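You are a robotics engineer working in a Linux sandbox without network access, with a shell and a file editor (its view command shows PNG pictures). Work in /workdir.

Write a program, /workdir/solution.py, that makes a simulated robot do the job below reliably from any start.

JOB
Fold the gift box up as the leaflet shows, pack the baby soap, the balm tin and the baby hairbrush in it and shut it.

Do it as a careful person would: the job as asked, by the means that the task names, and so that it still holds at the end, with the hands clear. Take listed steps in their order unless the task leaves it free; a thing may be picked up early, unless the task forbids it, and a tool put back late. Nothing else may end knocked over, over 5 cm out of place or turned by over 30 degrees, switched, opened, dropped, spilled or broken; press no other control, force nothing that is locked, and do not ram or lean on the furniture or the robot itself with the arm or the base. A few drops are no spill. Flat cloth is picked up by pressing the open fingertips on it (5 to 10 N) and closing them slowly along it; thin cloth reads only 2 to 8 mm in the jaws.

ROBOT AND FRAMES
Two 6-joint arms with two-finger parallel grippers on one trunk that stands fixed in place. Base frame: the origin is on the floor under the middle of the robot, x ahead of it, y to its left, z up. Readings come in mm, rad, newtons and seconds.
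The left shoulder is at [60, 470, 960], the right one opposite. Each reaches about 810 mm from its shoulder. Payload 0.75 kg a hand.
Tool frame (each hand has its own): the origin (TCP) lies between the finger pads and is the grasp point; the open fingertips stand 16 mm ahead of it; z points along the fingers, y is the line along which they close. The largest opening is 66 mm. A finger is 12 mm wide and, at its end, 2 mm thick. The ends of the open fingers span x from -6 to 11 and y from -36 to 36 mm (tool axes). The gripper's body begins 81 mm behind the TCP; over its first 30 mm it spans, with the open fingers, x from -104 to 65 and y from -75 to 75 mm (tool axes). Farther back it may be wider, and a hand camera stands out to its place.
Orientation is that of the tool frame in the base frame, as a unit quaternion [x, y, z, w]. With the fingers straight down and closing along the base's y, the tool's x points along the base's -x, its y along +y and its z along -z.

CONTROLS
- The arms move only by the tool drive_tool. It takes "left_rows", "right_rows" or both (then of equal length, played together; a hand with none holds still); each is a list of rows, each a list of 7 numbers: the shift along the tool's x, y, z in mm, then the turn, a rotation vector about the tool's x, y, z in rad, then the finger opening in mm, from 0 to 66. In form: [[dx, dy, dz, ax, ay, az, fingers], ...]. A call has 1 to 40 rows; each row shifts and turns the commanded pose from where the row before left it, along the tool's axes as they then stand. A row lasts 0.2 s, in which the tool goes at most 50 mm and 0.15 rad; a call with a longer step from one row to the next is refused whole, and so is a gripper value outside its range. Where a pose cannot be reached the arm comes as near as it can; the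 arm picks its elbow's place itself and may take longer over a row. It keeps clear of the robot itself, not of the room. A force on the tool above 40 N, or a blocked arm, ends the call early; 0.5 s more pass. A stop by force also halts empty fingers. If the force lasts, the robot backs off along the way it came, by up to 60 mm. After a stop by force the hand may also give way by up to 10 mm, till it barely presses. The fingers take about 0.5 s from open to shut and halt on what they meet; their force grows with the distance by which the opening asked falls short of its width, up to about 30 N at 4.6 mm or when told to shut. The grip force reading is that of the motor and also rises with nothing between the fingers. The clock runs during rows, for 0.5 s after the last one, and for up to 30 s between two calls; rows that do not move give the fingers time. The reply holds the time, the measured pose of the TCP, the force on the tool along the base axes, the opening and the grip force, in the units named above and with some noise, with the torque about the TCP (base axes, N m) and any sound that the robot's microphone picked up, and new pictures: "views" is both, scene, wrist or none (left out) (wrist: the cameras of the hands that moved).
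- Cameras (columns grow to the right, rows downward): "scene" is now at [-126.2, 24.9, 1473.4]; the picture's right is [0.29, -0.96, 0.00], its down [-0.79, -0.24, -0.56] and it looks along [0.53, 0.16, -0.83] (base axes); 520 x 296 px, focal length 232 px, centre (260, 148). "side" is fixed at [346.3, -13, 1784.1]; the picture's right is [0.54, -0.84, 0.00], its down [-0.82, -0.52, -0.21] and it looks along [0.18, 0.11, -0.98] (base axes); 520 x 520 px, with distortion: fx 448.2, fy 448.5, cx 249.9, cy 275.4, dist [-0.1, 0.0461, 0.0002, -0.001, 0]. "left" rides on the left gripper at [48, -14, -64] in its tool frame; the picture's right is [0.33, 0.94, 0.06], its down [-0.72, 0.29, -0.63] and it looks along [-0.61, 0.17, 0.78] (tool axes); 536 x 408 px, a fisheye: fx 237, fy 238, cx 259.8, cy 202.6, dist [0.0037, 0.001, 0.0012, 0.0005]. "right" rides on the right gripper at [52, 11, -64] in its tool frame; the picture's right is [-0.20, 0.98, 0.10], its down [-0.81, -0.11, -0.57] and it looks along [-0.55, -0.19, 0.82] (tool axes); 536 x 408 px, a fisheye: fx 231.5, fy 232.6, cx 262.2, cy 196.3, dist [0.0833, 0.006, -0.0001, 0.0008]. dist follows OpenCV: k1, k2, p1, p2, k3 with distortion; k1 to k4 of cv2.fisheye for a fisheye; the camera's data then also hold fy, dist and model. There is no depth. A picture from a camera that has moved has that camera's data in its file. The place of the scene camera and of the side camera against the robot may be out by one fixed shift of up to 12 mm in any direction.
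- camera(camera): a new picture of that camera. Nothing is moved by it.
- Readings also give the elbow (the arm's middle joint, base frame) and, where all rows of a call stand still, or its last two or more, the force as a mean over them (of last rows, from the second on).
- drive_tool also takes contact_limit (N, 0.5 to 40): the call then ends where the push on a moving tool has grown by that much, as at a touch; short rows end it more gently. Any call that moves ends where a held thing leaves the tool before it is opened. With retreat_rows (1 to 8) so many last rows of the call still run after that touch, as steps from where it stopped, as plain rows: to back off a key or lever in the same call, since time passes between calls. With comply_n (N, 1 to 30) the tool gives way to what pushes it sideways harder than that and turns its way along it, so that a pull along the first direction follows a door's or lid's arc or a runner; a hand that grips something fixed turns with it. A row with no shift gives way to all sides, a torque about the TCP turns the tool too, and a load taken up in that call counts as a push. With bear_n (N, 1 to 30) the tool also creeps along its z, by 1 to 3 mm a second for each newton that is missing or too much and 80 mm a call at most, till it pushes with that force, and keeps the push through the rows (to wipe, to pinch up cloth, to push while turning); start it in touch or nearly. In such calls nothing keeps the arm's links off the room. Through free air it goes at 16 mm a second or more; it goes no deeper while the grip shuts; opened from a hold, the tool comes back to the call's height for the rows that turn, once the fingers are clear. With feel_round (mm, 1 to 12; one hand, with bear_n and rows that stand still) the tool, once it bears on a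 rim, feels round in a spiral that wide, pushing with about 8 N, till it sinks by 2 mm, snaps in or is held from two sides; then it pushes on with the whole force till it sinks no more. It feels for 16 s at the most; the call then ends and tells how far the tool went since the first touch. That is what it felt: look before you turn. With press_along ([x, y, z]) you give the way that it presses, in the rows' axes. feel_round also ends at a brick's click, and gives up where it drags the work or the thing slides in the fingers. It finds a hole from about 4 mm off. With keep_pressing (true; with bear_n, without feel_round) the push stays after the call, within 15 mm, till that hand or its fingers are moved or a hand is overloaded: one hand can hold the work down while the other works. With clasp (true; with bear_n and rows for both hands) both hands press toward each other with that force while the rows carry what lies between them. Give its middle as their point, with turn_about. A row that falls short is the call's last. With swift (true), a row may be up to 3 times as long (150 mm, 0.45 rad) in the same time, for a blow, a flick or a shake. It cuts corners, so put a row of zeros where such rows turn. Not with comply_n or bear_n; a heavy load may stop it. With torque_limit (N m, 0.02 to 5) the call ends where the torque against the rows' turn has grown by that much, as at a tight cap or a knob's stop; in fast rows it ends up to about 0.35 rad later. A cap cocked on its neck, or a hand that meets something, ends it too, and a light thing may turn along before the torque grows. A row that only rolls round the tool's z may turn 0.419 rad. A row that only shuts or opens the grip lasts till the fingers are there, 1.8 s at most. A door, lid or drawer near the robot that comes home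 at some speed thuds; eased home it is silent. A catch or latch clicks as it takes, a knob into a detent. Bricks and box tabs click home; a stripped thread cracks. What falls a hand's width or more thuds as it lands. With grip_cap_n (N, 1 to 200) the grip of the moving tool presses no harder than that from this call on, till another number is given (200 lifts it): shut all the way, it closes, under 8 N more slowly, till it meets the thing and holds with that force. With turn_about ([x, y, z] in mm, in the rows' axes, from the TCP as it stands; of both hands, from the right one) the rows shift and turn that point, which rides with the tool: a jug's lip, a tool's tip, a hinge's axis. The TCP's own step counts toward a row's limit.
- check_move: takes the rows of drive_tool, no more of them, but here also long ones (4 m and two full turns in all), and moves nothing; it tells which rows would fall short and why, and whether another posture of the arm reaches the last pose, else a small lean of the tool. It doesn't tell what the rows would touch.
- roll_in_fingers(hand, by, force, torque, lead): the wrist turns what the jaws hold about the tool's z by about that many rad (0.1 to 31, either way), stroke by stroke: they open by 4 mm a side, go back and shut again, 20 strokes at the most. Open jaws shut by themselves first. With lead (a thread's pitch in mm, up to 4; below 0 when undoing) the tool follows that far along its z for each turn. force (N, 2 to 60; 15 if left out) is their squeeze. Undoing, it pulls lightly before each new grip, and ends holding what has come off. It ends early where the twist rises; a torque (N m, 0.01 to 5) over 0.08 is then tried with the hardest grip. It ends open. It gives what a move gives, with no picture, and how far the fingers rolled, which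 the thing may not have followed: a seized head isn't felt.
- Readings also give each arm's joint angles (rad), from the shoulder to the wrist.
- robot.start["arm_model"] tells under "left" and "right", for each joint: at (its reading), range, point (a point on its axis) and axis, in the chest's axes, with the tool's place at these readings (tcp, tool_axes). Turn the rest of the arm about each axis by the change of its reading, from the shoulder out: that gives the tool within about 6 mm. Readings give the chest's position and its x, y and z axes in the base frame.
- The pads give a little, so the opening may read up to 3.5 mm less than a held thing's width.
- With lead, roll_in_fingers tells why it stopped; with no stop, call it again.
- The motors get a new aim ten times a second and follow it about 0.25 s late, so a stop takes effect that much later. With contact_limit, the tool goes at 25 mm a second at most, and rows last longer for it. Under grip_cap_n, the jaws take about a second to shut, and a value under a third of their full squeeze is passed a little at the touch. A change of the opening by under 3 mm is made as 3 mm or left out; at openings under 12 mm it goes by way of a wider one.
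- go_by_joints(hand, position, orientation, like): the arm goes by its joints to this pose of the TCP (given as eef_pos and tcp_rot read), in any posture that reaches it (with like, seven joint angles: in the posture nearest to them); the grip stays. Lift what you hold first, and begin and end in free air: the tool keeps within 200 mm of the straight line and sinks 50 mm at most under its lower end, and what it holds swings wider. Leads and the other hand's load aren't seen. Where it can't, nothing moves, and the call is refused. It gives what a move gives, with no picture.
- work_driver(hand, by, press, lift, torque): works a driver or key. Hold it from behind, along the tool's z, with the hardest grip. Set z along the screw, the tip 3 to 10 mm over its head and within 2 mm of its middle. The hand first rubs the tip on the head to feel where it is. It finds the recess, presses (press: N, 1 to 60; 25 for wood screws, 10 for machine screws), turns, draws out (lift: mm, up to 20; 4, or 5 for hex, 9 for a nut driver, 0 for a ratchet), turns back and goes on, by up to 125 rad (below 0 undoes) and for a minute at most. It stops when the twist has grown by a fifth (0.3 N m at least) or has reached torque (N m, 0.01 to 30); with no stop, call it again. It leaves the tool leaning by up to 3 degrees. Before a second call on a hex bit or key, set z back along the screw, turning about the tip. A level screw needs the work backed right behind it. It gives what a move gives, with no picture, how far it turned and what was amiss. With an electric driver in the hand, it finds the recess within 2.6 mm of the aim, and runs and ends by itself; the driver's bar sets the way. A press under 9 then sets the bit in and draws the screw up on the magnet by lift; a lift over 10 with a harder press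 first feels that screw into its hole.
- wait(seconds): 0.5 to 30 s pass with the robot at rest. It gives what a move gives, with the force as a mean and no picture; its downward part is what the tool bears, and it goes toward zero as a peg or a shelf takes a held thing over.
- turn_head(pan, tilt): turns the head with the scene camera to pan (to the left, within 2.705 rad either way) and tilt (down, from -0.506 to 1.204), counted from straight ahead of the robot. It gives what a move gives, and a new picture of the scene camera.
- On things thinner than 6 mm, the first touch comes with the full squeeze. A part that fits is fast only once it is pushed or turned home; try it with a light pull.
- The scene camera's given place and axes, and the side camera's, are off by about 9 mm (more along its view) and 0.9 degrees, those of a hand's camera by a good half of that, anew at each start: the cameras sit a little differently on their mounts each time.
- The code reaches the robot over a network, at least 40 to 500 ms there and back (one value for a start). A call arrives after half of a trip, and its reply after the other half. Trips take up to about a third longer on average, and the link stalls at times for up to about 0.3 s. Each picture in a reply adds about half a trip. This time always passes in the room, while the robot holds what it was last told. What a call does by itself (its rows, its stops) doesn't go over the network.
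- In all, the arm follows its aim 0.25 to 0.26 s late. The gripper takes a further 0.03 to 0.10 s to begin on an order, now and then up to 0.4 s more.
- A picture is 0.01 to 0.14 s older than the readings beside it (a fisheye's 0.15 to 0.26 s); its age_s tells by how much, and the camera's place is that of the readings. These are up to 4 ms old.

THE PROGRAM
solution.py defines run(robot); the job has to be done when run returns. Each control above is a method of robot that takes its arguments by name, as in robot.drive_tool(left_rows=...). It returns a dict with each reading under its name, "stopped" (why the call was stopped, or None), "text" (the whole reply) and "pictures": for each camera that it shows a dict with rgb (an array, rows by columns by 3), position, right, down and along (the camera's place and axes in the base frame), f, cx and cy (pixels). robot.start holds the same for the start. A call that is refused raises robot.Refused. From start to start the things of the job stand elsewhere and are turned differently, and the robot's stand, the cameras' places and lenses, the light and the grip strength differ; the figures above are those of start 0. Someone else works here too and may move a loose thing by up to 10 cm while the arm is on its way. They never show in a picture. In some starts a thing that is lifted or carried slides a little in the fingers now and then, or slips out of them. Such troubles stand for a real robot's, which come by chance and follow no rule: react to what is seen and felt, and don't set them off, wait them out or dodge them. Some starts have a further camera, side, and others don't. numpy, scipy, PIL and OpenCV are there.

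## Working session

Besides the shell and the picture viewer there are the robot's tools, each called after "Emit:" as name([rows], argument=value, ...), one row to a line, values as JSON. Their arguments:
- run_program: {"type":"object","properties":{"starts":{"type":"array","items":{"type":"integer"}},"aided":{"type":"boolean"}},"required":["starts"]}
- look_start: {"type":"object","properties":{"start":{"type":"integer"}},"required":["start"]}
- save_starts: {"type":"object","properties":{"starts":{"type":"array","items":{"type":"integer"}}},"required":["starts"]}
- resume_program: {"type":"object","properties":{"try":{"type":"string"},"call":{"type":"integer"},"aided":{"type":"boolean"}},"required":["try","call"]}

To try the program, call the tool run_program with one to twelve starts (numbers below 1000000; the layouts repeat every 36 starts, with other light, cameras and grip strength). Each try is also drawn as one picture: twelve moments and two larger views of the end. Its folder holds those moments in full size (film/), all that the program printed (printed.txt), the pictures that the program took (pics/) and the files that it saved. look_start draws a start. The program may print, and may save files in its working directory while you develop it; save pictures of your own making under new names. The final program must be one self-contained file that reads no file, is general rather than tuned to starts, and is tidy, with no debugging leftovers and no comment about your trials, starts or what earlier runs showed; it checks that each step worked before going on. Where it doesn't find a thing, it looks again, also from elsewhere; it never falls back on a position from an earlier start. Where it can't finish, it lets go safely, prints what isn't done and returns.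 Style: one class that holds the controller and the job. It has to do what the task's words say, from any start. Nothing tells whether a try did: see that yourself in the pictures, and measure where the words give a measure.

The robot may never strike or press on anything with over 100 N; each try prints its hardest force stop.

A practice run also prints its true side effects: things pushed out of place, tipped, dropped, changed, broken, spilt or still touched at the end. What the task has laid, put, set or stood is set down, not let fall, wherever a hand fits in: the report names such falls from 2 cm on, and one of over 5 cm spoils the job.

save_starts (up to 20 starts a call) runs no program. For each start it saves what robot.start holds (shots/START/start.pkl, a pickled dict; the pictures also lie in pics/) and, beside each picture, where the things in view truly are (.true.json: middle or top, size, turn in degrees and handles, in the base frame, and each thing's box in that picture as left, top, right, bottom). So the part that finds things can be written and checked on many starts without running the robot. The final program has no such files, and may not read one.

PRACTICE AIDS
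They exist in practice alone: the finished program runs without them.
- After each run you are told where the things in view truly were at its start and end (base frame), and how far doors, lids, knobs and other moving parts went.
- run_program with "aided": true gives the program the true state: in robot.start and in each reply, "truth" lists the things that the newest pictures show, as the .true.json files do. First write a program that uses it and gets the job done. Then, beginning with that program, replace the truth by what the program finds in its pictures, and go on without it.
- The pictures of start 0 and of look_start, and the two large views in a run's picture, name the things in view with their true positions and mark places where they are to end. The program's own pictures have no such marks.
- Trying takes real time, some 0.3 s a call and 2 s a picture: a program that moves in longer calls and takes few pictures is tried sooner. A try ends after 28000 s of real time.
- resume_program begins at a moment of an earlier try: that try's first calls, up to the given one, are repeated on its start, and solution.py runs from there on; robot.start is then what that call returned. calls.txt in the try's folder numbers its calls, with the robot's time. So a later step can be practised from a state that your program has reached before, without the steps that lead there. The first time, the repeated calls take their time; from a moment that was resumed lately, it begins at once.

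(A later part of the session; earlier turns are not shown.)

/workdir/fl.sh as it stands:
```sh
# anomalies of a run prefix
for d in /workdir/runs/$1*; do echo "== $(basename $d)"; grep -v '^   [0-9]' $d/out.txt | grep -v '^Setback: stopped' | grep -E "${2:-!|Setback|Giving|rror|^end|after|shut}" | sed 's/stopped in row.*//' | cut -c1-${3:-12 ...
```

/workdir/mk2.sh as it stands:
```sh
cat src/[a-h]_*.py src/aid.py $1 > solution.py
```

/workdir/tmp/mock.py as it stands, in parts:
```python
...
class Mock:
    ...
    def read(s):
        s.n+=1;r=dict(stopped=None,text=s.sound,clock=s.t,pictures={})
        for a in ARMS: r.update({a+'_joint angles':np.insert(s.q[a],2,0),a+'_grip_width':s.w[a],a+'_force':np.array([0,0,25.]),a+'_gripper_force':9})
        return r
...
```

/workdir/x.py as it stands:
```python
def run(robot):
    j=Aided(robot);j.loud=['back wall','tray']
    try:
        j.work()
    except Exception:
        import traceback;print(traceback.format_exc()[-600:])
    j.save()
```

```bash
cd /workdir && cat src/h_job.py
```

```text
    # ---- The job

    def survey(self):
        """Find the box, the table and the leaflet, and calibrate from a safe height."""
        for arm in ARMS:
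            self.view_of(arm, self.robot.start["pictures"][arm])
        self.drive({arm: [(q, 66.0, ZERO, np.zeros(6)) for q in self.route(arm, [PARKED])] for arm in ARMS})
        self.robot.turn_head(pan=0.12, tilt=0.88)
        view = self.snap("scene")
        if self.find_box(view) < 0.25:
            raise Setback("the box is not to be seen")
        self.find_leaflet(view)
        self.calibrate(4, [280])
        self.find_leaflet(view)
        self.find_table(view)
        self.margin = 0.0

    def arrange(self):
        """Bring the box to where both hands reach it, with room round it."""
        self.find_things(self.head_view())
        poses, costs = self.berths()
        goal = poses[costs.argmin()]
        around = [goal + [x, y, 0, 0] for x, y in product((-25, 25), (-20, 20))]
        self.clear_way([*np.linspace(self.pose, goal, 6), *around])
        self.slide_box(goal)

    def let_go(self):
        """Free the hands from whatever they touch, and lift them."""
        for arm in ARMS:
            here = self.here(arm)
            self.move({arm: [here._replace(grip=min(66.0, self.opening(arm) + 16))] * 3}, grip_cap_n=FIRM)
        for arm in sorted(ARMS, key=lambda arm: -self.tip_in_box(arm)[2]):
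            if self.tip_in_box(arm)[2] < 130:
                self.withdraw(arm)

    def attempt(self, action, *details):
        """Whether an action goes through; after a setback the hands are freed."""
        for first in (True, False, False, False):
            try:
                action(*details) if first else self.let_go()
                return first
            except (Setback, self.robot.Refused) as setback:
                print("Setback:", str(setback).split("(the")[0])
        return False

    def bite_step(self, name, *moved):
        return Step(title := f"fold the {name}", self.plan_bite, self.bite, (name, self.tries[title]), (name, *moved))

    def rolled(self):
        return self.angles["front wall"] > 82

    def tipped(self):
        return self.angles["floor"] > 10

    def wall_step(self):
        """The next step for the side walls, their ears and the front wall."""
        angle, chain = self.angles, ("front wall", *EARS)
        presses = self.tries[title := "press the tabs home"]
        if self.rolled():
            home = presses >= (1 if self.clicks >= 2 else 3)
            return None if home else Step(title, self.plan_crest, self.press_crest, ((0, 47, -47)[presses],), chain)
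        self.clicks = self.tries[title] = 0
        for side, ears in EARS.items():
            if angle[side] < 50:
                return self.bite_step(side)
            tries = self.tries[title := f"set the {side} upright"]
            if angle[side] < (95, 88, 86, 82, 80, 0)[tries] and max(angle[ear] for ear in ears) < 25:
                return Step(title, self.plan_side, self.fold_side, (side, 157 + 2 * min(tries, 2)), (side, *ears))
        for side, ear in ((side, ear) for side in EARS for ear in EARS[side]):
            tries = self.tries[title := f"fold the {ear}"]
            if angle[ear] < (86 if tries < 3 and angle["front wall"] < 30 else 72):
                return Step(title, self.plan_ear, self.fold_ear, (ear, 169 + 2 * tries), (side, *EARS[side]))
        if self.front_edge()[1] < 8:
            return self.bite_step("inner wall")
        if angle["front wall"] < 30:
            return Step("raise the front wall", self.plan_rise, self.raise_front, (), chain)
        for side in EARS:
            if angle[side] < 87 and self.tries[f"true the {side}"] < 3:
                return Step(f"true the {side}", self.plan_true, self.true_side, (side,), (side,))
        return Step(title := "roll the inner wall in", self.plan_roll, self.roll_front, (self.tries[title],), chain)

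    def lid_step(self):
        """The next step for the lid and what goes under it."""
        angle = self.angles
        if angle["back wall"] + angle["lid"] > 175:
            return None
        for name, enough in (("right wing", 92), ("left wing", 92), ("flap", 42)):
            if angle[name] < enough and not self.tries["set the tray down"]:
                if self.tipped():
                    return self.bite_step(name, "floor")
                if angle["back wall"] + angle["lid"] > 33 and self.tries["tip the tray up"] < 2 * self.tries["fold the back wall"]:
                    return Step("tip the tray up", self.plan_tow, self.tow, (np.zeros(4), -42), ("floor",))
                return Step("fold the back wall", self.plan_tip, self.tip_tray, (), ("floor",))
        if self.tipped():
            return Step("set the tray down", self.plan_tow, self.tow, (np.zeros(4), angle["floor"]), ("floor",))
        for name in PACKING_ORDER:
            if name not in self.packed:
                return Step(f"pack the {name}", self.plan_pack, self.pack, (name,), ())
        for name in ("left wing", "right wing"):
            if angle[name] < 91 and self.tries[title := f"bend the {name} in"] <= self.tries["shut the lid"]:
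                return Step(title, self.plan_wing, self.bend_wing, (name,), (name,))
        return Step("shut the lid", self.plan_shut, self.shut_lid, (), ("back wall", "flap"))

    def do(self, step):
        self.bring_within_reach(step)
        self.clear_way([self.pose], 20)
        step.act(step.plan(*step.details), *step.details)

    def fold_and_pack(self):
        """Do what the box still needs, measuring it after every step."""
        while step := self.wall_step() or self.lid_step():
            if self.tries[step.title] >= {self.bite: 14, self.pack: 9}.get(step.act, 5):
                raise Setback(f"could not {step.title}")
            self.tries[step.title] += 1
            self.attempt(self.do, step)
            self.insist(self.look, *step.moved)

    def insist(self, action, *details):
        if not any(self.attempt(action, *details) for _ in range(3)):
            raise Setback(f"could not {action.__name__}")

    def work(self):
        """Do the job, or as much of it as can be done, and leave the hands clear."""
        try:
            self.insist(self.survey)
            self.insist(self.arrange)
            self.insist(self.calibrate, 8, [150, 220])
            self.fold_and_pack()
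            print("The box is folded, packed and shut.")
        except Setback as setback:
            left = ["fold the walls"] * bool(self.wall_step()) + [f"pack the {name}" for name in SIZES if name not in self.packed]
            print(f"Giving up: {setback}. Not done: {', '.join(left + ['shut the lid'])}.")
        for arm in ARMS:
            self.attempt(self.park, arm)
```

```bash
cd /workdir && sed -i "s/;j.loud=\['back wall','tray'\]//" x.py && sh mk2.sh x.py && python -c "import ast;ast.parse(open('solution.py').read())" && tail -8 solution.py && cp -r src src_run107
```

```text
def print(*a,**k): builtins.print(*a,**k,file=_out,flush=True)
def run(robot):
    j=Aided(robot)
    try:
        j.work()
    except Exception:
        import traceback;print(traceback.format_exc()[-600:])
    j.save()
```

Emit:
run_program(starts=[216,218,220,221,228,233,234,235,237,238,239,240], aided=true)

```text
start 216: the program ran to its end; ended at 2865 s after 1095 calls; force stops 0; side effects: none; picture: runs/107_start216/film.png
truly, at the start (base frame, mm): gift box middle [522.0, 224.0, 741.0], turned -8.0 degrees; baby soap middle [442.0, -89.0, 751.0], turned 162.0 degrees; gift box inside top [522.0, 225.0, 742.0], turned -8.0 degrees; balm tin middle [439.0, -16.0, 750.0], turned -110.0 degrees; baby hairbrush middle [566.0, -224.0, 749.0], turned 98.0 degrees; gift box left side middle [412.0, 239.0, 741.0], turned to 0.0 degrees (shut 90.0, open 0.0); gift box left front ear middle [396.0, 122.0, 741.0], turned to -0.0 degrees (shut 90.0, open 0.0); gift box left back ear middle [428.0, 353.0, 741.0], turned to 0.0 degrees (shut 90.0, open 0.0); gift box front wall middle [506.0, 108.0, 741.0], turned to -0.0 degrees (shut 90.0, open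 0.0); gift box wall top middle [503.0, 81.0, 741.0], turned to -0.0 degrees (shut 90.0, open 0.0); gift box inner wall middle [499.0, 54.0, 741.0], turned to 0.0 degrees (shut 90.0, open 0.0); gift box back wall middle [538.0, 339.0, 741.0], turned to -0.0 degrees (shut 90.0, open 0.0); gift box right side middle [632.0, 209.0, 741.0], turned to 0.0 degrees (shut 90.0, open 0.0); gift box right front ear middle [616.0, 92.0, 741.0], turned to -0.0 degrees (shut 90.0, open 0.0); gift box left lid wing middle [453.0, 466.0, 741.0], turned to 0.0 degrees (shut 90.0, open 0.0); gift box right back ear middle [648.0, 323.0, 741.0], turned to 0.0 degrees (shut 90.0, open 0.0)
truly, at the end (base frame, mm): gift box middle [495.0, -24.0, 741.0], turned 3.0 degrees; baby soap middle [535.0, 11.0, 754.0], turned -88.0 degrees; gift box inside top [495.0, -22.0, 742.0], turned 3.0 degrees; balm tin middle [454.0, 9.0, 753.0], turned 169.0 degrees; baby hairbrush middle [495.0, -64.0, 752.0], turned 0.0 degrees
truly, parts that move: gift box left side turns from 90 (shut) to 0 (open) degrees: 0 at the start, 0 to 159.8 on the way, 89.6 at the end; gift box left front ear turns from 90 (shut) to 0 (open) degrees: -0 at the start, -74.3 to 163.6 on the way, 89.6 at the end; gift box left back ear turns from 90 (shut) to 0 (open) degrees: 0 at the start, -74.3 to 172 on the way, 89.8 at the end; gift box front wall turns from 90 (shut) to 0 (open) degrees: -0 at the start, -0.1 to 91.1 on the way, 89.4 at the end; gift box wall top turns from 90 (shut) to 0 (open) degrees: -0 at the start, -0.1 to 98 on the way, 88.9 at the end; gift box inner wall turns from 90 (shut) to 0 (open) degrees: 0 at the start, -0.2 to 110.2 on the way, 90.3 at the end; gift box back wall turns from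 90 (shut) to 0 (open) degrees: -0 at the start, -0.3 to 91.3 on the way, 87.6 at the end; gift box right side turns from 90 (shut) to 0 (open) degrees: 0 at the start, 0 to 160.8 on the way, 89.6 at the end

start 218: the program ran to its end; ended at 3011 s after 1162 calls; force stops 0; side effects: none; picture: runs/107_start218/film.png
truly, at the start (base frame, mm): gift box middle [236.0, 357.0, 750.0], turned 3.0 degrees; baby soap middle [406.0, -70.0, 759.0], turned 87.0 degrees; gift box inside top [235.0, 358.0, 751.0], turned 3.0 degrees; balm tin middle [359.0, 114.0, 758.0], turned 8.0 degrees; baby hairbrush middle [505.0, 53.0, 758.0], turned -86.0 degrees; gift box inner wall middle [244.0, 185.0, 750.0], turned to 0.0 degrees (shut 90.0, open 0.0); gift box wall top middle [243.0, 213.0, 750.0], turned to -0.0 degrees (shut 90.0, open 0.0); gift box right front ear middle [352.0, 245.0, 750.0], turned to -0.0 degrees (shut 90.0, open 0.0); gift box front wall middle [241.0, 240.0, 750.0], turned to -0.0 degrees (shut 90.0, open 0.0); gift box right side middle [347.0, 362.0, 750.0], turned to 0.0 degrees (shut 90.0, open 0.0); gift box back wall middle [230.0, 473.0, 750.0], turned to -0.0 degrees (shut 90.0, open 0.0); gift box right back ear middle [340.0, 478.0, 750.0], turned to 0.0 degrees (shut 90.0, open 0.0); leaflet middle [603.0, 370.0, 881.0], turned -95.0 degrees; gift box lid middle [224.0, 584.0, 750.0], turned to 0.0 degrees (shut 90.0, open 0.0); gift box right lid wing middle [325.0, 592.0, 750.0], turned to 0.0 degrees (shut 90.0, open 0.0); gift box left lid wing middle [123.0, 582.0, 750.0], turned to 0.0 degrees (shut 90.0, open 0.0)
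truly, at the end (base frame, mm): gift box middle [450.0, -91.0, 750.0], turned 15.0 degrees; balm tin middle [420.0, -129.0, 761.0], turned 83.0 degrees; baby hairbrush middle [430.0, -35.0, 761.0], turned -165.0 degrees; leaflet middle [612.0, 369.0, 881.0], turned -93.0 degrees; gift box wall top middle [473.0, -176.0, 799.0], turned to 87.6 degrees (shut 90.0, open 0.0); gift box front wall middle [474.0, -179.0, 775.0], turned to 89.4 degrees (shut 90.0, open 0.0)
truly, parts that move: gift box inner wall turns from 90 (shut) to 0 (open) degrees: 0 at the start, -0.2 to 111 on the way, 91.6 at the end; gift box wall top turns from 90 (shut) to 0 (open) degrees: -0 at the start, -0.1 to 98.4 on the way, 87.6 at the end; gift box right front ear turns from 90 (shut) to 0 (open) degrees: -0 at the start, -76.3 to 169.3 on the way, 89.6 at the end; gift box front wall turns from 90 (shut) to 0 (open) degrees: -0 at the start, -0.1 to 92.2 on the way, 89.4 at the end; gift box right side turns from 90 (shut) to 0 (open) degrees: 0 at the start, 0 to 160.4 on the way, 89.6 at the end; gift box back wall turns from 90 (shut) to 0 (open) degrees: -0 at the start, -0.4 to 91.2 on the way, 87.6 at the end; gift box right back ear turns from 90 (shut) to 0 (open) degrees: 0 at the start, -76.2 to 172 on the way, 89.6 at the end; gift box lid turns from 90 (shut) to 0 (open) degrees: 0 at the start, -1.1 to 94.6 on the way, 94.6 at the end

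start 220: the program ran to its end; ended at 3750 s after 1491 calls; force stops 0; side effects: none; picture: runs/107_start220/film.png
truly, at the start (base frame, mm): gift box middle [519.0, 183.0, 745.0], turned -4.0 degrees; baby soap middle [393.0, -56.0, 755.0], turned -100.0 degrees; gift box inside top [519.0, 184.0, 747.0], turned -4.0 degrees; balm tin middle [338.0, -164.0, 754.0], turned 52.0 degrees; baby hairbrush middle [471.0, -284.0, 754.0], turned 104.0 degrees; gift box left front ear middle [399.0, 74.0, 745.0], turned to -0.0 degrees (shut 90.0, open 0.0); gift box left side middle [408.0, 191.0, 745.0], turned to 0.0 degrees (shut 90.0, open 0.0); gift box front wall middle [510.0, 67.0, 745.0], turned to -0.0 degrees (shut 90.0, open 0.0); gift box wall top middle [508.0, 39.0, 745.0], turned to -0.0 degrees (shut 90.0, open 0.0); gift box inner wall middle [506.0, 11.0, 745.0], turned to 0.0 degrees (shut 90.0, open 0.0); gift box left back ear middle [417.0, 306.0, 745.0], turned to 0.0 degrees (shut 90.0, open 0.0); gift box back wall middle [528.0, 298.0, 745.0], turned to -0.0 degrees (shut 90.0, open 0.0); gift box right front ear middle [621.0, 57.0, 745.0], turned to -0.0 degrees (shut 90.0, open 0.0); gift box right side middle [630.0, 174.0, 745.0], turned to 0.0 degrees (shut 90.0, open 0.0); gift box left lid wing middle [436.0, 420.0, 745.0], turned to 0.0 degrees (shut 90.0, open 0.0); gift box right back ear middle [639.0, 289.0, 745.0], turned to 0.0 degrees (shut 90.0, open 0.0)
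truly, at the end (base frame, mm): gift box middle [405.0, 36.0, 745.0], turned -15.0 degrees; baby soap middle [453.0, 60.0, 758.0], turned 75.0 degrees; gift box inside top [405.0, 37.0, 747.0], turned -15.0 degrees; balm tin middle [383.0, 83.0, 757.0], turned 122.0 degrees; baby hairbrush middle [387.0, -4.0, 757.0], turned -15.0 degrees; gift box left back ear middle [371.0, 137.0, 770.0], turned to 89.5 degrees (shut 90.0, open 0.0)
truly, parts that move: gift box left front ear turns from 90 (shut) to 0 (open) degrees: -0 at the start, -75.4 to 172 on the way, 89.6 at the end; gift box left side turns from 90 (shut) to 0 (open) degrees: 0 at the start, 0 to 160.1 on the way, 89.6 at the end; gift box front wall turns from 90 (shut) to 0 (open) degrees: -0 at the start, -0.1 to 91.3 on the way, 89.4 at the end; gift box wall top turns from 90 (shut) to 0 (open) degrees: -0 at the start, -0.4 to 97.6 on the way, 86.3 at the end; gift box inner wall turns from 90 (shut) to 0 (open) degrees: 0 at the start, 0 to 111.2 on the way, 93 at the end; gift box left back ear turns from 90 (shut) to 0 (open) degrees: 0 at the start, -75.3 to 171.1 on the way, 89.5 at the end; gift box back wall turns from 90 (shut) to 0 (open) degrees: -0 at the start, -0.2 to 90.6 on the way, 87.6 at the end; gift box right front ear turns from 90 (shut) to 0 (open) degrees: -0 at the start, -77.5 to 165.6 on the way, 89.6 at the end

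start 221: the program ran to its end; ended at 3356 s after 1248 calls; force stops 0; side effects: none; picture: runs/107_start221/film.png
truly, at the start (base frame, mm): gift box middle [298.0, 101.0, 736.0], turned 25.0 degrees; baby soap middle [567.0, -121.0, 745.0], turned 147.0 degrees; gift box inside top [297.0, 102.0, 737.0], turned 25.0 degrees; balm tin middle [562.0, -212.0, 745.0], turned -131.0 degrees; baby hairbrush middle [603.0, 46.0, 744.0], turned 82.0 degrees; gift box right side middle [399.0, 148.0, 736.0], turned to 0.0 degrees (shut 90.0, open 0.0); gift box back wall middle [249.0, 206.0, 736.0], turned to -0.0 degrees (shut 90.0, open 0.0); gift box right back ear middle [349.0, 252.0, 736.0], turned to 0.0 degrees (shut 90.0, open 0.0); gift box inner wall middle [371.0, -55.0, 736.0], turned to 0.0 degrees (shut 90.0, open 0.0); gift box wall top middle [359.0, -30.0, 736.0], turned to -0.0 degrees (shut 90.0, open 0.0); gift box left front ear middle [247.0, -53.0, 736.0], turned to -0.0 degrees (shut 90.0, open 0.0); gift box front wall middle [347.0, -5.0, 736.0], turned to -0.0 degrees (shut 90.0, open 0.0); gift box left side middle [197.0, 53.0, 736.0], turned to 0.0 degrees (shut 90.0, open 0.0); gift box right front ear middle [448.0, 41.0, 736.0], turned to -0.0 degrees (shut 90.0, open 0.0); gift box left back ear middle [148.0, 158.0, 736.0], turned to 0.0 degrees (shut 90.0, open 0.0); gift box lid middle [202.0, 306.0, 736.0], turned to 0.0 degrees (shut 90.0, open 0.0)
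truly, at the end (base frame, mm): gift box middle [491.0, -57.0, 736.0], turned 29.0 degrees; baby soap middle [488.0, -7.0, 748.0], turned -151.0 degrees; gift box inside top [490.0, -56.0, 737.0], turned 29.0 degrees; balm tin middle [451.0, -67.0, 748.0], turned 49.0 degrees; baby hairbrush middle [510.0, -93.0, 748.0], turned 25.0 degrees; leaflet middle [449.0, 415.0, 867.0], turned -48.0 degrees
truly, parts that move: gift box right side turns from 90 (shut) to 0 (open) degrees: 0 at the start, 0 to 160.8 on the way, 89.3 at the end; gift box back wall turns from 90 (shut) to 0 (open) degrees: -0 at the start, -0 to 91.3 on the way, 50.3 at the end; gift box right back ear turns from 90 (shut) to 0 (open) degrees: 0 at the start, -77.9 to 171.6 on the way, 94.6 at the end; gift box inner wall turns from 90 (shut) to 0 (open) degrees: 0 at the start, 0 to 111.2 on the way, 90.5 at the end; gift box wall top turns from 90 (shut) to 0 (open) degrees: -0 at the start, -0 to 89.7 on the way, 88.6 at the end; gift box left front ear turns from 90 (shut) to 0 (open) degrees: -0 at the start, -73.3 to 162.8 on the way, 89.6 at the end; gift box front wall turns from 90 (shut) to 0 (open) degrees: -0 at the start, -0.1 to 91 on the way, 89.4 at the end; gift box left side turns from 90 (shut) to 0 (open) degrees: 0 at the start, 0 to 159.5 on the way, 89.2 at the end

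start 228: the program ran to its end; ended at 3559 s after 1468 calls; force stops 0; side effects: none; picture: runs/107_start228/film.png
truly, at the start (base frame, mm): gift box middle [367.0, 269.0, 743.0], turned -25.0 degrees; baby soap middle [301.0, -88.0, 753.0], turned 90.0 degrees; gift box inside top [368.0, 270.0, 745.0], turned -25.0 degrees; balm tin middle [364.0, -12.0, 752.0], turned 66.0 degrees; baby hairbrush middle [396.0, -143.0, 752.0], turned -32.0 degrees; gift box back wall middle [416.0, 374.0, 743.0], turned to -0.0 degrees (shut 90.0, open 0.0); gift box left side middle [266.0, 316.0, 743.0], turned to 0.0 degrees (shut 90.0, open 0.0); gift box left back ear middle [316.0, 421.0, 743.0], turned to 0.0 degrees (shut 90.0, open 0.0); gift box right side middle [468.0, 222.0, 743.0], turned to 0.0 degrees (shut 90.0, open 0.0); gift box front wall middle [318.0, 163.0, 743.0], turned to -0.0 degrees (shut 90.0, open 0.0); gift box inner wall middle [294.0, 113.0, 743.0], turned to 0.0 degrees (shut 90.0, open 0.0); gift box right back ear middle [517.0, 327.0, 743.0], turned to 0.0 degrees (shut 90.0, open 0.0); gift box wall top middle [306.0, 138.0, 743.0], turned to -0.0 degrees (shut 90.0, open 0.0); gift box left front ear middle [217.0, 209.0, 743.0], turned to -0.0 degrees (shut 90.0, open 0.0); gift box right front ear middle [418.0, 115.0, 743.0], turned to -0.0 degrees (shut 90.0, open 0.0); gift box lid middle [463.0, 475.0, 743.0], turned to 0.0 degrees (shut 90.0, open 0.0)
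truly, at the end (base frame, mm): gift box middle [397.0, 24.0, 743.0], turned 0.0 degrees; baby soap middle [370.0, -11.0, 756.0], turned 180.0 degrees; gift box inside top [397.0, 26.0, 745.0], turned 0.0 degrees; balm tin middle [377.0, 54.0, 755.0], turned -35.0 degrees
truly, parts that move: gift box back wall turns from 90 (shut) to 0 (open) degrees: -0 at the start, -0 to 91.3 on the way, 87.6 at the end; gift box left side turns from 90 (shut) to 0 (open) degrees: 0 at the start, 0 to 160.1 on the way, 89.6 at the end; gift box left back ear turns from 90 (shut) to 0 (open) degrees: 0 at the start, -75.8 to 172 on the way, 89.6 at the end; gift box right side turns from 90 (shut) to 0 (open) degrees: 0 at the start, 0 to 160.7 on the way, 89.6 at the end; gift box front wall turns from 90 (shut) to 0 (open) degrees: -0 at the start, -0.1 to 91.3 on the way, 89.4 at the end; gift box inner wall turns from 90 (shut) to 0 (open) degrees: 0 at the start, -0.2 to 108.7 on the way, 90.9 at the end; gift box right back ear turns from 90 (shut) to 0 (open) degrees: 0 at the start, -77.6 to 167.5 on the way, 89.4 at the end; gift box wall top turns from 90 (shut) to 0 (open) degrees: -0 at the start, -0.9 to 98.3 on the way, 88.3 at the end

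start 233: the program ran to its end; ended at 3455 s after 1300 calls; force stops 0; side effects: none; picture: runs/107_start233/film.png
truly, at the start (base frame, mm): gift box middle [429.0, 244.0, 735.0], turned -11.0 degrees; baby soap middle [459.0, -35.0, 744.0], turned 61.0 degrees; gift box inside top [430.0, 245.0, 736.0], turned -11.0 degrees; balm tin middle [479.0, -201.0, 743.0], turned 120.0 degrees; baby hairbrush middle [317.0, -52.0, 743.0], turned -146.0 degrees; gift box front wall middle [407.0, 130.0, 735.0], turned to -0.0 degrees (shut 90.0, open 0.0); gift box left side middle [320.0, 265.0, 735.0], turned to 0.0 degrees (shut 90.0, open 0.0); gift box left front ear middle [298.0, 150.0, 735.0], turned to -0.0 degrees (shut 90.0, open 0.0); gift box wall top middle [401.0, 102.0, 735.0], turned to -0.0 degrees (shut 90.0, open 0.0); gift box inner wall middle [396.0, 75.0, 735.0], turned to 0.0 degrees (shut 90.0, open 0.0); gift box right side middle [538.0, 222.0, 735.0], turned to 0.0 degrees (shut 90.0, open 0.0); gift box right front ear middle [515.0, 107.0, 735.0], turned to -0.0 degrees (shut 90.0, open 0.0); gift box back wall middle [452.0, 358.0, 735.0], turned to -0.0 degrees (shut 90.0, open 0.0); gift box left back ear middle [343.0, 379.0, 735.0], turned to 0.0 degrees (shut 90.0, open 0.0); gift box right back ear middle [561.0, 335.0, 735.0], turned to 0.0 degrees (shut 90.0, open 0.0); leaflet middle [706.0, 280.0, 866.0], turned -94.0 degrees
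truly, at the end (base frame, mm): gift box middle [405.0, 19.0, 735.0], turned 5.0 degrees; baby soap middle [380.0, -16.0, 747.0], turned 6.0 degrees; gift box inside top [404.0, 20.0, 736.0], turned 5.0 degrees; balm tin middle [448.0, 2.0, 746.0], turned -16.0 degrees; baby hairbrush middle [400.0, 73.0, 746.0], turned 5.0 degrees
truly, parts that move: gift box front wall turns from 90 (shut) to 0 (open) degrees: -0 at the start, -0.1 to 92.9 on the way, 89.4 at the end; gift box left side turns from 90 (shut) to 0 (open) degrees: 0 at the start, 0 to 159.8 on the way, 89.6 at the end; gift box left front ear turns from 90 (shut) to 0 (open) degrees: -0 at the start, -74.5 to 169.2 on the way, 89.6 at the end; gift box wall top turns from 90 (shut) to 0 (open) degrees: -0 at the start, -0.1 to 97.2 on the way, 88.8 at the end; gift box inner wall turns from 90 (shut) to 0 (open) degrees: 0 at the start, 0 to 109.1 on the way, 90.3 at the end; gift box right side turns from 90 (shut) to 0 (open) degrees: 0 at the start, 0 to 159.6 on the way, 89.6 at the end; gift box right front ear turns from 90 (shut) to 0 (open) degrees: -0 at the start, -73.3 to 167.9 on the way, 89.6 at the end; gift box back wall turns from 90 (shut) to 0 (open) degrees: -0 at the start, -0.6 to 91.3 on the way, 87.6 at the end

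start 234: the program ran to its end; ended at 3167 s after 1159 calls; force stops 1, the hardest at 44 N; side effects: none; picture: runs/107_start234/film.png
truly, at the start (base frame, mm): gift box middle [343.0, 221.0, 733.0], turned -4.0 degrees; baby soap middle [353.0, -39.0, 743.0], turned 117.0 degrees; gift box inside top [343.0, 223.0, 735.0], turned -4.0 degrees; balm tin middle [348.0, -127.0, 741.0], turned 73.0 degrees; baby hairbrush middle [506.0, 29.0, 742.0], turned 21.0 degrees; gift box right lid wing middle [460.0, 444.0, 733.0], turned to 0.0 degrees (shut 90.0, open 0.0); gift box right back ear middle [462.0, 329.0, 733.0], turned to 0.0 degrees (shut 90.0, open 0.0); gift box lid middle [359.0, 448.0, 733.0], turned to 0.0 degrees (shut 90.0, open 0.0); gift box back wall middle [351.0, 337.0, 733.0], turned to -0.0 degrees (shut 90.0, open 0.0); gift box lid flap middle [367.0, 554.0, 733.0], turned to 0.0 degrees (shut 90.0, open 0.0); gift box right side middle [454.0, 213.0, 733.0], turned to 0.0 degrees (shut 90.0, open 0.0); gift box left lid wing middle [258.0, 458.0, 733.0], turned to 0.0 degrees (shut 90.0, open 0.0); leaflet middle [707.0, 320.0, 864.0], turned -94.0 degrees; gift box left back ear middle [240.0, 345.0, 733.0], turned to 0.0 degrees (shut 90.0, open 0.0); gift box inner wall middle [330.0, 50.0, 733.0], turned to 0.0 degrees (shut 90.0, open 0.0); gift box wall top middle [332.0, 77.0, 733.0], turned to -0.0 degrees (shut 90.0, open 0.0)
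truly, at the end (base frame, mm): gift box middle [395.0, 30.0, 733.0], turned 2.0 degrees; baby soap middle [431.0, 61.0, 746.0], turned -87.0 degrees; gift box inside top [395.0, 32.0, 735.0], turned 2.0 degrees; balm tin middle [357.0, 74.0, 744.0], turned -75.0 degrees; baby hairbrush middle [387.0, -9.0, 745.0], turned -2.0 degrees
truly, parts that move: gift box right lid wing turns from 90 (shut) to 0 (open) degrees: 0 at the start, 0 to 170.6 on the way, 97.7 at the end; gift box right back ear turns from 90 (shut) to 0 (open) degrees: 0 at the start, -60.2 to 165.8 on the way, 89.6 at the end; gift box lid turns from 90 (shut) to 0 (open) degrees: 0 at the start, -1.3 to 94.6 on the way, 94.6 at the end; gift box back wall turns from 90 (shut) to 0 (open) degrees: -0 at the start, -0.1 to 91.1 on the way, 87.6 at the end; gift box lid flap turns from 90 (shut) to 0 (open) degrees: 0 at the start, 0 to 117.9 on the way, 85.1 at the end; gift box right side turns from 90 (shut) to 0 (open) degrees: 0 at the start, 0 to 156.1 on the way, 89.6 at the end; gift box left lid wing turns from 90 (shut) to 0 (open) degrees: 0 at the start, 0 to 169 on the way, 96.1 at the end; gift box left back ear turns from 90 (shut) to 0 (open) degrees: 0 at the start, -68.6 to 168.4 on the way, 89.6 at the end

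start 235: the program ran to its end; ended at 2721 s after 1155 calls; force stops 0; side effects: none; picture: runs/107_start235/film.png
truly, at the start (base frame, mm): gift box middle [447.0, 256.0, 742.0], turned -15.0 degrees; baby soap middle [444.0, -86.0, 752.0], turned -55.0 degrees; gift box inside top [448.0, 258.0, 744.0], turned -15.0 degrees; balm tin middle [393.0, -22.0, 752.0], turned -114.0 degrees; baby hairbrush middle [530.0, -111.0, 751.0], turned 96.0 degrees; gift box left side middle [340.0, 285.0, 742.0], turned to 0.0 degrees (shut 90.0, open 0.0); gift box left front ear middle [310.0, 171.0, 742.0], turned to -0.0 degrees (shut 90.0, open 0.0); gift box front wall middle [418.0, 144.0, 742.0], turned to -0.0 degrees (shut 90.0, open 0.0); gift box left back ear middle [370.0, 397.0, 742.0], turned to 0.0 degrees (shut 90.0, open 0.0); gift box back wall middle [477.0, 369.0, 742.0], turned to -0.0 degrees (shut 90.0, open 0.0); gift box wall top middle [410.0, 117.0, 742.0], turned to -0.0 degrees (shut 90.0, open 0.0); gift box inner wall middle [403.0, 91.0, 742.0], turned to 0.0 degrees (shut 90.0, open 0.0); gift box right side middle [555.0, 228.0, 742.0], turned to 0.0 degrees (shut 90.0, open 0.0); gift box right front ear middle [525.0, 115.0, 742.0], turned to -0.0 degrees (shut 90.0, open 0.0); gift box right back ear middle [584.0, 340.0, 742.0], turned to 0.0 degrees (shut 90.0, open 0.0); gift box left lid wing middle [408.0, 505.0, 742.0], turned to 0.0 degrees (shut 90.0, open 0.0)
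truly, at the end (base frame, mm): gift box middle [405.0, 33.0, 742.0], turned 4.0 degrees; baby soap middle [366.0, 64.0, 755.0], turned -86.0 degrees; gift box inside top [405.0, 34.0, 744.0], turned 4.0 degrees; balm tin middle [431.0, 66.0, 755.0], turned 26.0 degrees; baby hairbrush middle [406.0, -10.0, 754.0], turned 1.0 degrees
truly, parts that move: gift box left side turns from 90 (shut) to 0 (open) degrees: 0 at the start, 0 to 159.2 on the way, 89.6 at the end; gift box left front ear turns from 90 (shut) to 0 (open) degrees: -0 at the start, -72.4 to 162.5 on the way, 89.6 at the end; gift box front wall turns from 90 (shut) to 0 (open) degrees: -0 at the start, -0.1 to 93.5 on the way, 89.4 at the end; gift box left back ear turns from 90 (shut) to 0 (open) degrees: 0 at the start, -72.4 to 167.1 on the way, 89.5 at the end; gift box back wall turns from 90 (shut) to 0 (open) degrees: -0 at the start, -0.5 to 91.4 on the way, 87.6 at the end; gift box wall top turns from 90 (shut) to 0 (open) degrees: -0 at the start, -0.2 to 97.2 on the way, 90 at the end; gift box inner wall turns from 90 (shut) to 0 (open) degrees: 0 at the start, 0 to 110.5 on the way, 89.2 at the end; gift box right side turns from 90 (shut) to 0 (open) degrees: 0 at the start, 0 to 160.3 on the way, 89.6 at the end

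start 237: the program ran to its end; ended at 2968 s after 1135 calls; force stops 0; side effects: none; picture: runs/107_start237/film.png
truly, at the start (base frame, mm): gift box middle [413.0, 292.0, 738.0], turned -22.0 degrees; baby soap middle [402.0, -174.0, 747.0], turned 115.0 degrees; gift box inside top [413.0, 293.0, 739.0], turned -22.0 degrees; balm tin middle [335.0, -27.0, 747.0], turned 148.0 degrees; baby hairbrush middle [570.0, 36.0, 746.0], turned 11.0 degrees; gift box front wall middle [370.0, 183.0, 738.0], turned to -0.0 degrees (shut 90.0, open 0.0); gift box left side middle [309.0, 332.0, 738.0], turned to 0.0 degrees (shut 90.0, open 0.0); gift box wall top middle [360.0, 157.0, 738.0], turned to -0.0 degrees (shut 90.0, open 0.0); gift box inner wall middle [350.0, 132.0, 738.0], turned to 0.0 degrees (shut 90.0, open 0.0); gift box left front ear middle [266.0, 223.0, 738.0], turned to -0.0 degrees (shut 90.0, open 0.0); gift box right side middle [516.0, 251.0, 738.0], turned to 0.0 degrees (shut 90.0, open 0.0); gift box right front ear middle [473.0, 142.0, 738.0], turned to -0.0 degrees (shut 90.0, open 0.0); gift box back wall middle [455.0, 400.0, 738.0], turned to -0.0 degrees (shut 90.0, open 0.0); gift box left back ear middle [352.0, 440.0, 738.0], turned to 0.0 degrees (shut 90.0, open 0.0); gift box right back ear middle [558.0, 359.0, 738.0], turned to 0.0 degrees (shut 90.0, open 0.0); gift box lid middle [496.0, 503.0, 738.0], turned to 0.0 degrees (shut 90.0, open 0.0)
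truly, at the end (base frame, mm): gift box middle [413.0, 15.0, 738.0], turned 6.0 degrees; baby soap middle [382.0, 56.0, 750.0], turned -175.0 degrees; gift box inside top [413.0, 16.0, 739.0], turned 6.0 degrees; balm tin middle [455.0, 22.0, 750.0], turned -163.0 degrees; baby hairbrush middle [413.0, -26.0, 749.0], turned 3.0 degrees
truly, parts that move: gift box front wall turns from 90 (shut) to 0 (open) degrees: -0 at the start, -0.1 to 93.2 on the way, 89.4 at the end; gift box left side turns from 90 (shut) to 0 (open) degrees: 0 at the start, 0 to 160 on the way, 89.6 at the end; gift box wall top turns from 90 (shut) to 0 (open) degrees: -0 at the start, -0.1 to 97.7 on the way, 89.9 at the end; gift box inner wall turns from 90 (shut) to 0 (open) degrees: 0 at the start, -0.1 to 110.1 on the way, 89.3 at the end; gift box left front ear turns from 90 (shut) to 0 (open) degrees: -0 at the start, -75.1 to 165.2 on the way, 89.6 at the end; gift box right side turns from 90 (shut) to 0 (open) degrees: 0 at the start, 0 to 160 on the way, 89.6 at the end; gift box right front ear turns from 90 (shut) to 0 (open) degrees: -0 at the start, -75 to 172 on the way, 89.6 at the end; gift box back wall turns from 90 (shut) to 0 (open) degrees: -0 at the start, -0.1 to 90.9 on the way, 87.6 at the end

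start 238: the program ran to its end; ended at 3068 s after 1251 calls; force stops 1, the hardest at 45 N; side effects: none; picture: runs/107_start238/film.png
truly, at the start (base frame, mm): gift box middle [451.0, 173.0, 741.0], turned 10.0 degrees; baby soap middle [402.0, -113.0, 751.0], turned -65.0 degrees; gift box inside top [451.0, 175.0, 742.0], turned 10.0 degrees; balm tin middle [417.0, -255.0, 750.0], turned -143.0 degrees; baby hairbrush middle [557.0, -218.0, 749.0], turned 143.0 degrees; gift box left front ear middle [362.0, 39.0, 741.0], turned to -0.0 degrees (shut 90.0, open 0.0); gift box left side middle [342.0, 154.0, 741.0], turned to 0.0 degrees (shut 90.0, open 0.0); gift box front wall middle [471.0, 59.0, 741.0], turned to -0.0 degrees (shut 90.0, open 0.0); gift box wall top middle [476.0, 31.0, 741.0], turned to -0.0 degrees (shut 90.0, open 0.0); gift box inner wall middle [480.0, 4.0, 741.0], turned to 0.0 degrees (shut 90.0, open 0.0); gift box left back ear middle [322.0, 268.0, 741.0], turned to 0.0 degrees (shut 90.0, open 0.0); gift box back wall middle [431.0, 288.0, 741.0], turned to -0.0 degrees (shut 90.0, open 0.0); gift box right front ear middle [581.0, 77.0, 741.0], turned to -0.0 degrees (shut 90.0, open 0.0); gift box right side middle [561.0, 192.0, 741.0], turned to 0.0 degrees (shut 90.0, open 0.0); gift box right back ear middle [541.0, 306.0, 741.0], turned to 0.0 degrees (shut 90.0, open 0.0); gift box left lid wing middle [312.0, 383.0, 741.0], turned to 0.0 degrees (shut 90.0, open 0.0)
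truly, at the end (base frame, mm): gift box middle [439.0, 25.0, 741.0], turned 7.0 degrees; baby soap middle [473.0, 65.0, 754.0], turned -86.0 degrees; gift box inside top [439.0, 27.0, 742.0], turned 7.0 degrees; balm tin middle [395.0, 58.0, 753.0], turned 73.0 degrees; baby hairbrush middle [441.0, -16.0, 752.0], turned 3.0 degrees
truly, parts that move: gift box left front ear turns from 90 (shut) to 0 (open) degrees: -0 at the start, -74.9 to 169.5 on the way, 89.6 at the end; gift box left side turns from 90 (shut) to 0 (open) degrees: 0 at the start, 0 to 159.9 on the way, 89.6 at the end; gift box front wall turns from 90 (shut) to 0 (open) degrees: -0 at the start, -0.1 to 91.2 on the way, 89.4 at the end; gift box wall top turns from 90 (shut) to 0 (open) degrees: -0 at the start, -0.4 to 98.2 on the way, 90.5 at the end; gift box inner wall turns from 90 (shut) to 0 (open) degrees: 0 at the start, 0 to 109 on the way, 88.7 at the end; gift box left back ear turns from 90 (shut) to 0 (open) degrees: 0 at the start, -74.8 to 172 on the way, 90.3 at the end; gift box back wall turns from 90 (shut) to 0 (open) degrees: -0 at the start, -0 to 91.4 on the way, 87.7 at the end; gift box right front ear turns from 90 (shut) to 0 (open) degrees: -0 at the start, -78.7 to 164.7 on the way, 89.6 at the end

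start 239: the program ran to its end; ended at 3057 s after 1313 calls; force stops 0; side effects: none; picture: runs/107_start239/film.png
truly, at the start (base frame, mm): gift box middle [427.0, 271.0, 746.0], turned 7.0 degrees; baby soap middle [330.0, -30.0, 756.0], turned -103.0 degrees; gift box inside top [427.0, 272.0, 747.0], turned 7.0 degrees; balm tin middle [508.0, -14.0, 754.0], turned -30.0 degrees; baby hairbrush middle [525.0, -208.0, 754.0], turned -112.0 degrees; gift box left front ear middle [332.0, 140.0, 746.0], turned to -0.0 degrees (shut 90.0, open 0.0); gift box left side middle [317.0, 256.0, 746.0], turned to 0.0 degrees (shut 90.0, open 0.0); gift box inner wall middle [449.0, 100.0, 746.0], turned to 0.0 degrees (shut 90.0, open 0.0); gift box front wall middle [442.0, 155.0, 746.0], turned to -0.0 degrees (shut 90.0, open 0.0); gift box wall top middle [445.0, 128.0, 746.0], turned to -0.0 degrees (shut 90.0, open 0.0); gift box left back ear middle [302.0, 371.0, 746.0], turned to 0.0 degrees (shut 90.0, open 0.0); gift box right front ear middle [552.0, 168.0, 746.0], turned to -0.0 degrees (shut 90.0, open 0.0); gift box back wall middle [412.0, 386.0, 746.0], turned to -0.0 degrees (shut 90.0, open 0.0); gift box right side middle [537.0, 285.0, 746.0], turned to 0.0 degrees (shut 90.0, open 0.0); gift box right back ear middle [522.0, 400.0, 746.0], turned to 0.0 degrees (shut 90.0, open 0.0)
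truly, at the end (base frame, mm): gift box middle [397.0, 34.0, 746.0], turned -3.0 degrees; baby soap middle [362.0, 63.0, 759.0], turned -94.0 degrees; gift box inside top [397.0, 35.0, 747.0], turned -3.0 degrees; balm tin middle [428.0, 74.0, 757.0], turned -78.0 degrees; baby hairbrush middle [396.0, -9.0, 757.0], turned 173.0 degrees; gift box left back ear middle [343.0, 125.0, 770.0], turned to 89.6 degrees (shut 90.0, open 0.0)
truly, parts that move: gift box left front ear turns from 90 (shut) to 0 (open) degrees: -0 at the start, -62.1 to 172 on the way, 89.6 at the end; gift box left side turns from 90 (shut) to 0 (open) degrees: 0 at the start, 0 to 156.3 on the way, 89.6 at the end; gift box inner wall turns from 90 (shut) to 0 (open) degrees: 0 at the start, -0.4 to 110.5 on the way, 91.6 at the end; gift box front wall turns from 90 (shut) to 0 (open) degrees: -0 at the start, -0.1 to 91.3 on the way, 89.4 at the end; gift box wall top turns from 90 (shut) to 0 (open) degrees: -0 at the start, -0.2 to 97 on the way, 87.6 at the end; gift box left back ear turns from 90 (shut) to 0 (open) degrees: 0 at the start, -62.1 to 172 on the way, 89.6 at the end; gift box right front ear turns from 90 (shut) to 0 (open) degrees: -0 at the start, -74.2 to 172 on the way, 89.6 at the end; gift box back wall turns from 90 (shut) to 0 (open) degrees: -0 at the start, -0 to 91.3 on the way, 87.6 at the end

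start 240: the program ran to its end; ended at 2697 s after 1125 calls; force stops 1, the hardest at 42 N; side effects: none; picture: runs/107_start240/film.png
truly, at the start (base frame, mm): gift box middle [363.0, 221.0, 744.0], turned 3.0 degrees; baby soap middle [478.0, -105.0, 752.0], turned -79.0 degrees; gift box inside top [362.0, 223.0, 745.0], turned 3.0 degrees; balm tin middle [322.0, -75.0, 753.0], turned -63.0 degrees; baby hairbrush middle [533.0, -14.0, 752.0], turned 152.0 degrees; gift box inner wall middle [373.0, 50.0, 744.0], turned to 0.0 degrees (shut 90.0, open 0.0); gift box wall top middle [371.0, 77.0, 744.0], turned to -0.0 degrees (shut 90.0, open 0.0); gift box left side middle [252.0, 215.0, 744.0], turned to 0.0 degrees (shut 90.0, open 0.0); gift box front wall middle [369.0, 105.0, 744.0], turned to -0.0 degrees (shut 90.0, open 0.0); gift box left front ear middle [259.0, 97.0, 744.0], turned to -0.0 degrees (shut 90.0, open 0.0); gift box back wall middle [356.0, 337.0, 744.0], turned to -0.0 degrees (shut 90.0, open 0.0); gift box right side middle [474.0, 228.0, 744.0], turned to 0.0 degrees (shut 90.0, open 0.0); gift box left back ear middle [245.0, 330.0, 744.0], turned to 0.0 degrees (shut 90.0, open 0.0); gift box right back ear middle [467.0, 343.0, 744.0], turned to 0.0 degrees (shut 90.0, open 0.0); gift box right front ear middle [480.0, 110.0, 744.0], turned to -0.0 degrees (shut 90.0, open 0.0); gift box lid middle [349.0, 448.0, 744.0], turned to 0.0 degrees (shut 90.0, open 0.0)
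truly, at the end (base frame, mm): gift box middle [430.0, 16.0, 744.0], turned 0.0 degrees; baby soap middle [395.0, 51.0, 755.0], turned 91.0 degrees; gift box inside top [430.0, 18.0, 745.0], turned 0.0 degrees; balm tin middle [462.0, 54.0, 756.0], turned -67.0 degrees; baby hairbrush middle [436.0, -27.0, 755.0], turned 0.0 degrees
truly, parts that move: gift box inner wall turns from 90 (shut) to 0 (open) degrees: 0 at the start, 0 to 110.7 on the way, 90.1 at the end; gift box wall top turns from 90 (shut) to 0 (open) degrees: -0 at the start, -0.6 to 98.3 on the way, 89.1 at the end; gift box left side turns from 90 (shut) to 0 (open) degrees: 0 at the start, 0 to 161 on the way, 89.9 at the end; gift box front wall turns from 90 (shut) to 0 (open) degrees: -0 at the start, -0.1 to 91.9 on the way, 89.4 at the end; gift box left front ear turns from 90 (shut) to 0 (open) degrees: -0 at the start, -78.7 to 171.9 on the way, 89.6 at the end; gift box back wall turns from 90 (shut) to 0 (open) degrees: -0 at the start, -0 to 91 on the way, 87.6 at the end; gift box right side turns from 90 (shut) to 0 (open) degrees: 0 at the start, 0 to 160.1 on the way, 89.6 at the end; gift box left back ear turns from 90 (shut) to 0 (open) degrees: 0 at the start, -78.6 to 170.1 on the way, 89.4 at the end
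```

```bash
cd /workdir && sh fl.sh 107 'Setback|Giving|rror|^end|after|shut' 110
```

```text
== 107_start216
1076 shut the lid 1 left: 1094 look rs=93/90 lbe=98/90 rbe=93/90 bw=90/88 lid=90/95 lw=93/90 rw=100/96 flap=65
The box is folded, packed and shut.
end 1095 cpu 297
== 107_start218
1147 shut the lid 4 left: 1161 look rs=93/90 rbe=93/90 bw=88 flap=55/85
The box is folded, packed and shut.
end 1162 cpu 292
== 107_start220
968 right wing 4 left: Setback: the box does not slide as it should
1299 pack the brush 2 right: Setback: the brush is not in the hand
1397 pack the tin 2 right: Setback: 
1470 shut the lid 2 left: 1490 look d(-0,-5,-0,0) ls=93/90 lbe=93/90 wt=90/86 bw=89 lid=91/95 flap=72/85
The box is folded, packed and shut.
end 1491 cpu 348
== 107_start221
1163 shut the lid 3 left: 1176 look d(11,-13,-0,-2) rs=92/89 lbe=90 rbe=89 bw=47/50 lid=47/44 rw=97 flap=59/65
1188 shut the lid 14 left: Setback: the card jams
1205 shut the lid 0 left: Setback: out of reach
1219 shut the lid 0 left: Setback: out of reach
1233 shut the lid 0 left: Setback: out of reach
Giving up: could not shut the lid. Not done: shut the lid.
end 1248 cpu 340
== 107_start228
Setback: the box was moved
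1123 roll the inner wall in 0 left: Setback: out of reach
1375 pack the tin 1 right: Setback: 
1454 shut the lid 0 left: 1467 look d(-2,-3,-0,0) lbe=93/90 bw=87 lid=91/94 rw=100/97 flap=68/85
The box is folded, packed and shut.
end 1468 cpu 472
== 107_start233
323 set the right side upright 4 left: Setback: a finger is caught
1285 shut the lid 3 left: 1299 look d(1,-6,-0,0) rs=93/90 lbe=93/90 bw=87 rw=99/96 flap=65/85
The box is folded, packed and shut.
end 1300 cpu 317
== 107_start234
258 right side 5 left: Setback: 
1145 shut the lid 1 left: 1158 look d(2,-5,-0,0) lbe=93/90 bw=86 lid=95 rw=105/98 flap=59/85
The box is folded, packed and shut.
end 1159 cpu 280
== 107_start235
1140 shut the lid 1 left: 1154 look d(-4,-5,-0,1) ls=93/90 lbe=95/90 bw=89 flap=70/85
The box is folded, packed and shut.
end 1155 cpu 290
== 107_start237
1121 shut the lid 3 left: 1134 look d(-3,-3,0,0) bw=87 lid=90/95 rw=99/95 flap=70/85
The box is folded, packed and shut.
end 1135 cpu 281
== 107_start238
238 right side 6 left: Setback: 
1237 shut the lid 2 left: 1250 look d(3,-9,-0,-0) lbe=98/90 rbe=100/90 bw=87 rw=98/94 flap=68/85
The box is folded, packed and shut.
end 1251 cpu 317
== 107_start239
647 roll the inner wall in 9 right: Setback: the card jams
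1097 pack the brush 1 right: Setback: the thing has slipped out of the fingers
1128 pack the brush 1 right: Setback: the brush is not in the hand
1157 pack the brush 1 right: Setback: the brush is not in the hand
1298 shut the lid 1 left: 1312 look d(0,-3,-0,-0) rs=93/90 lbe=93/90 bw=88 lid=91/95 flap=72/85
The box is folded, packed and shut.
end 1313 cpu 365
== 107_start240
356 left side 1 left: Setback: 
1110 shut the lid 2 left: 1124 look d(1,-4,0,-0) lbe=93/89 bw=89 lid=90/95 flap=65/85
The box is folded, packed and shut.
end 1125 cpu 283
```

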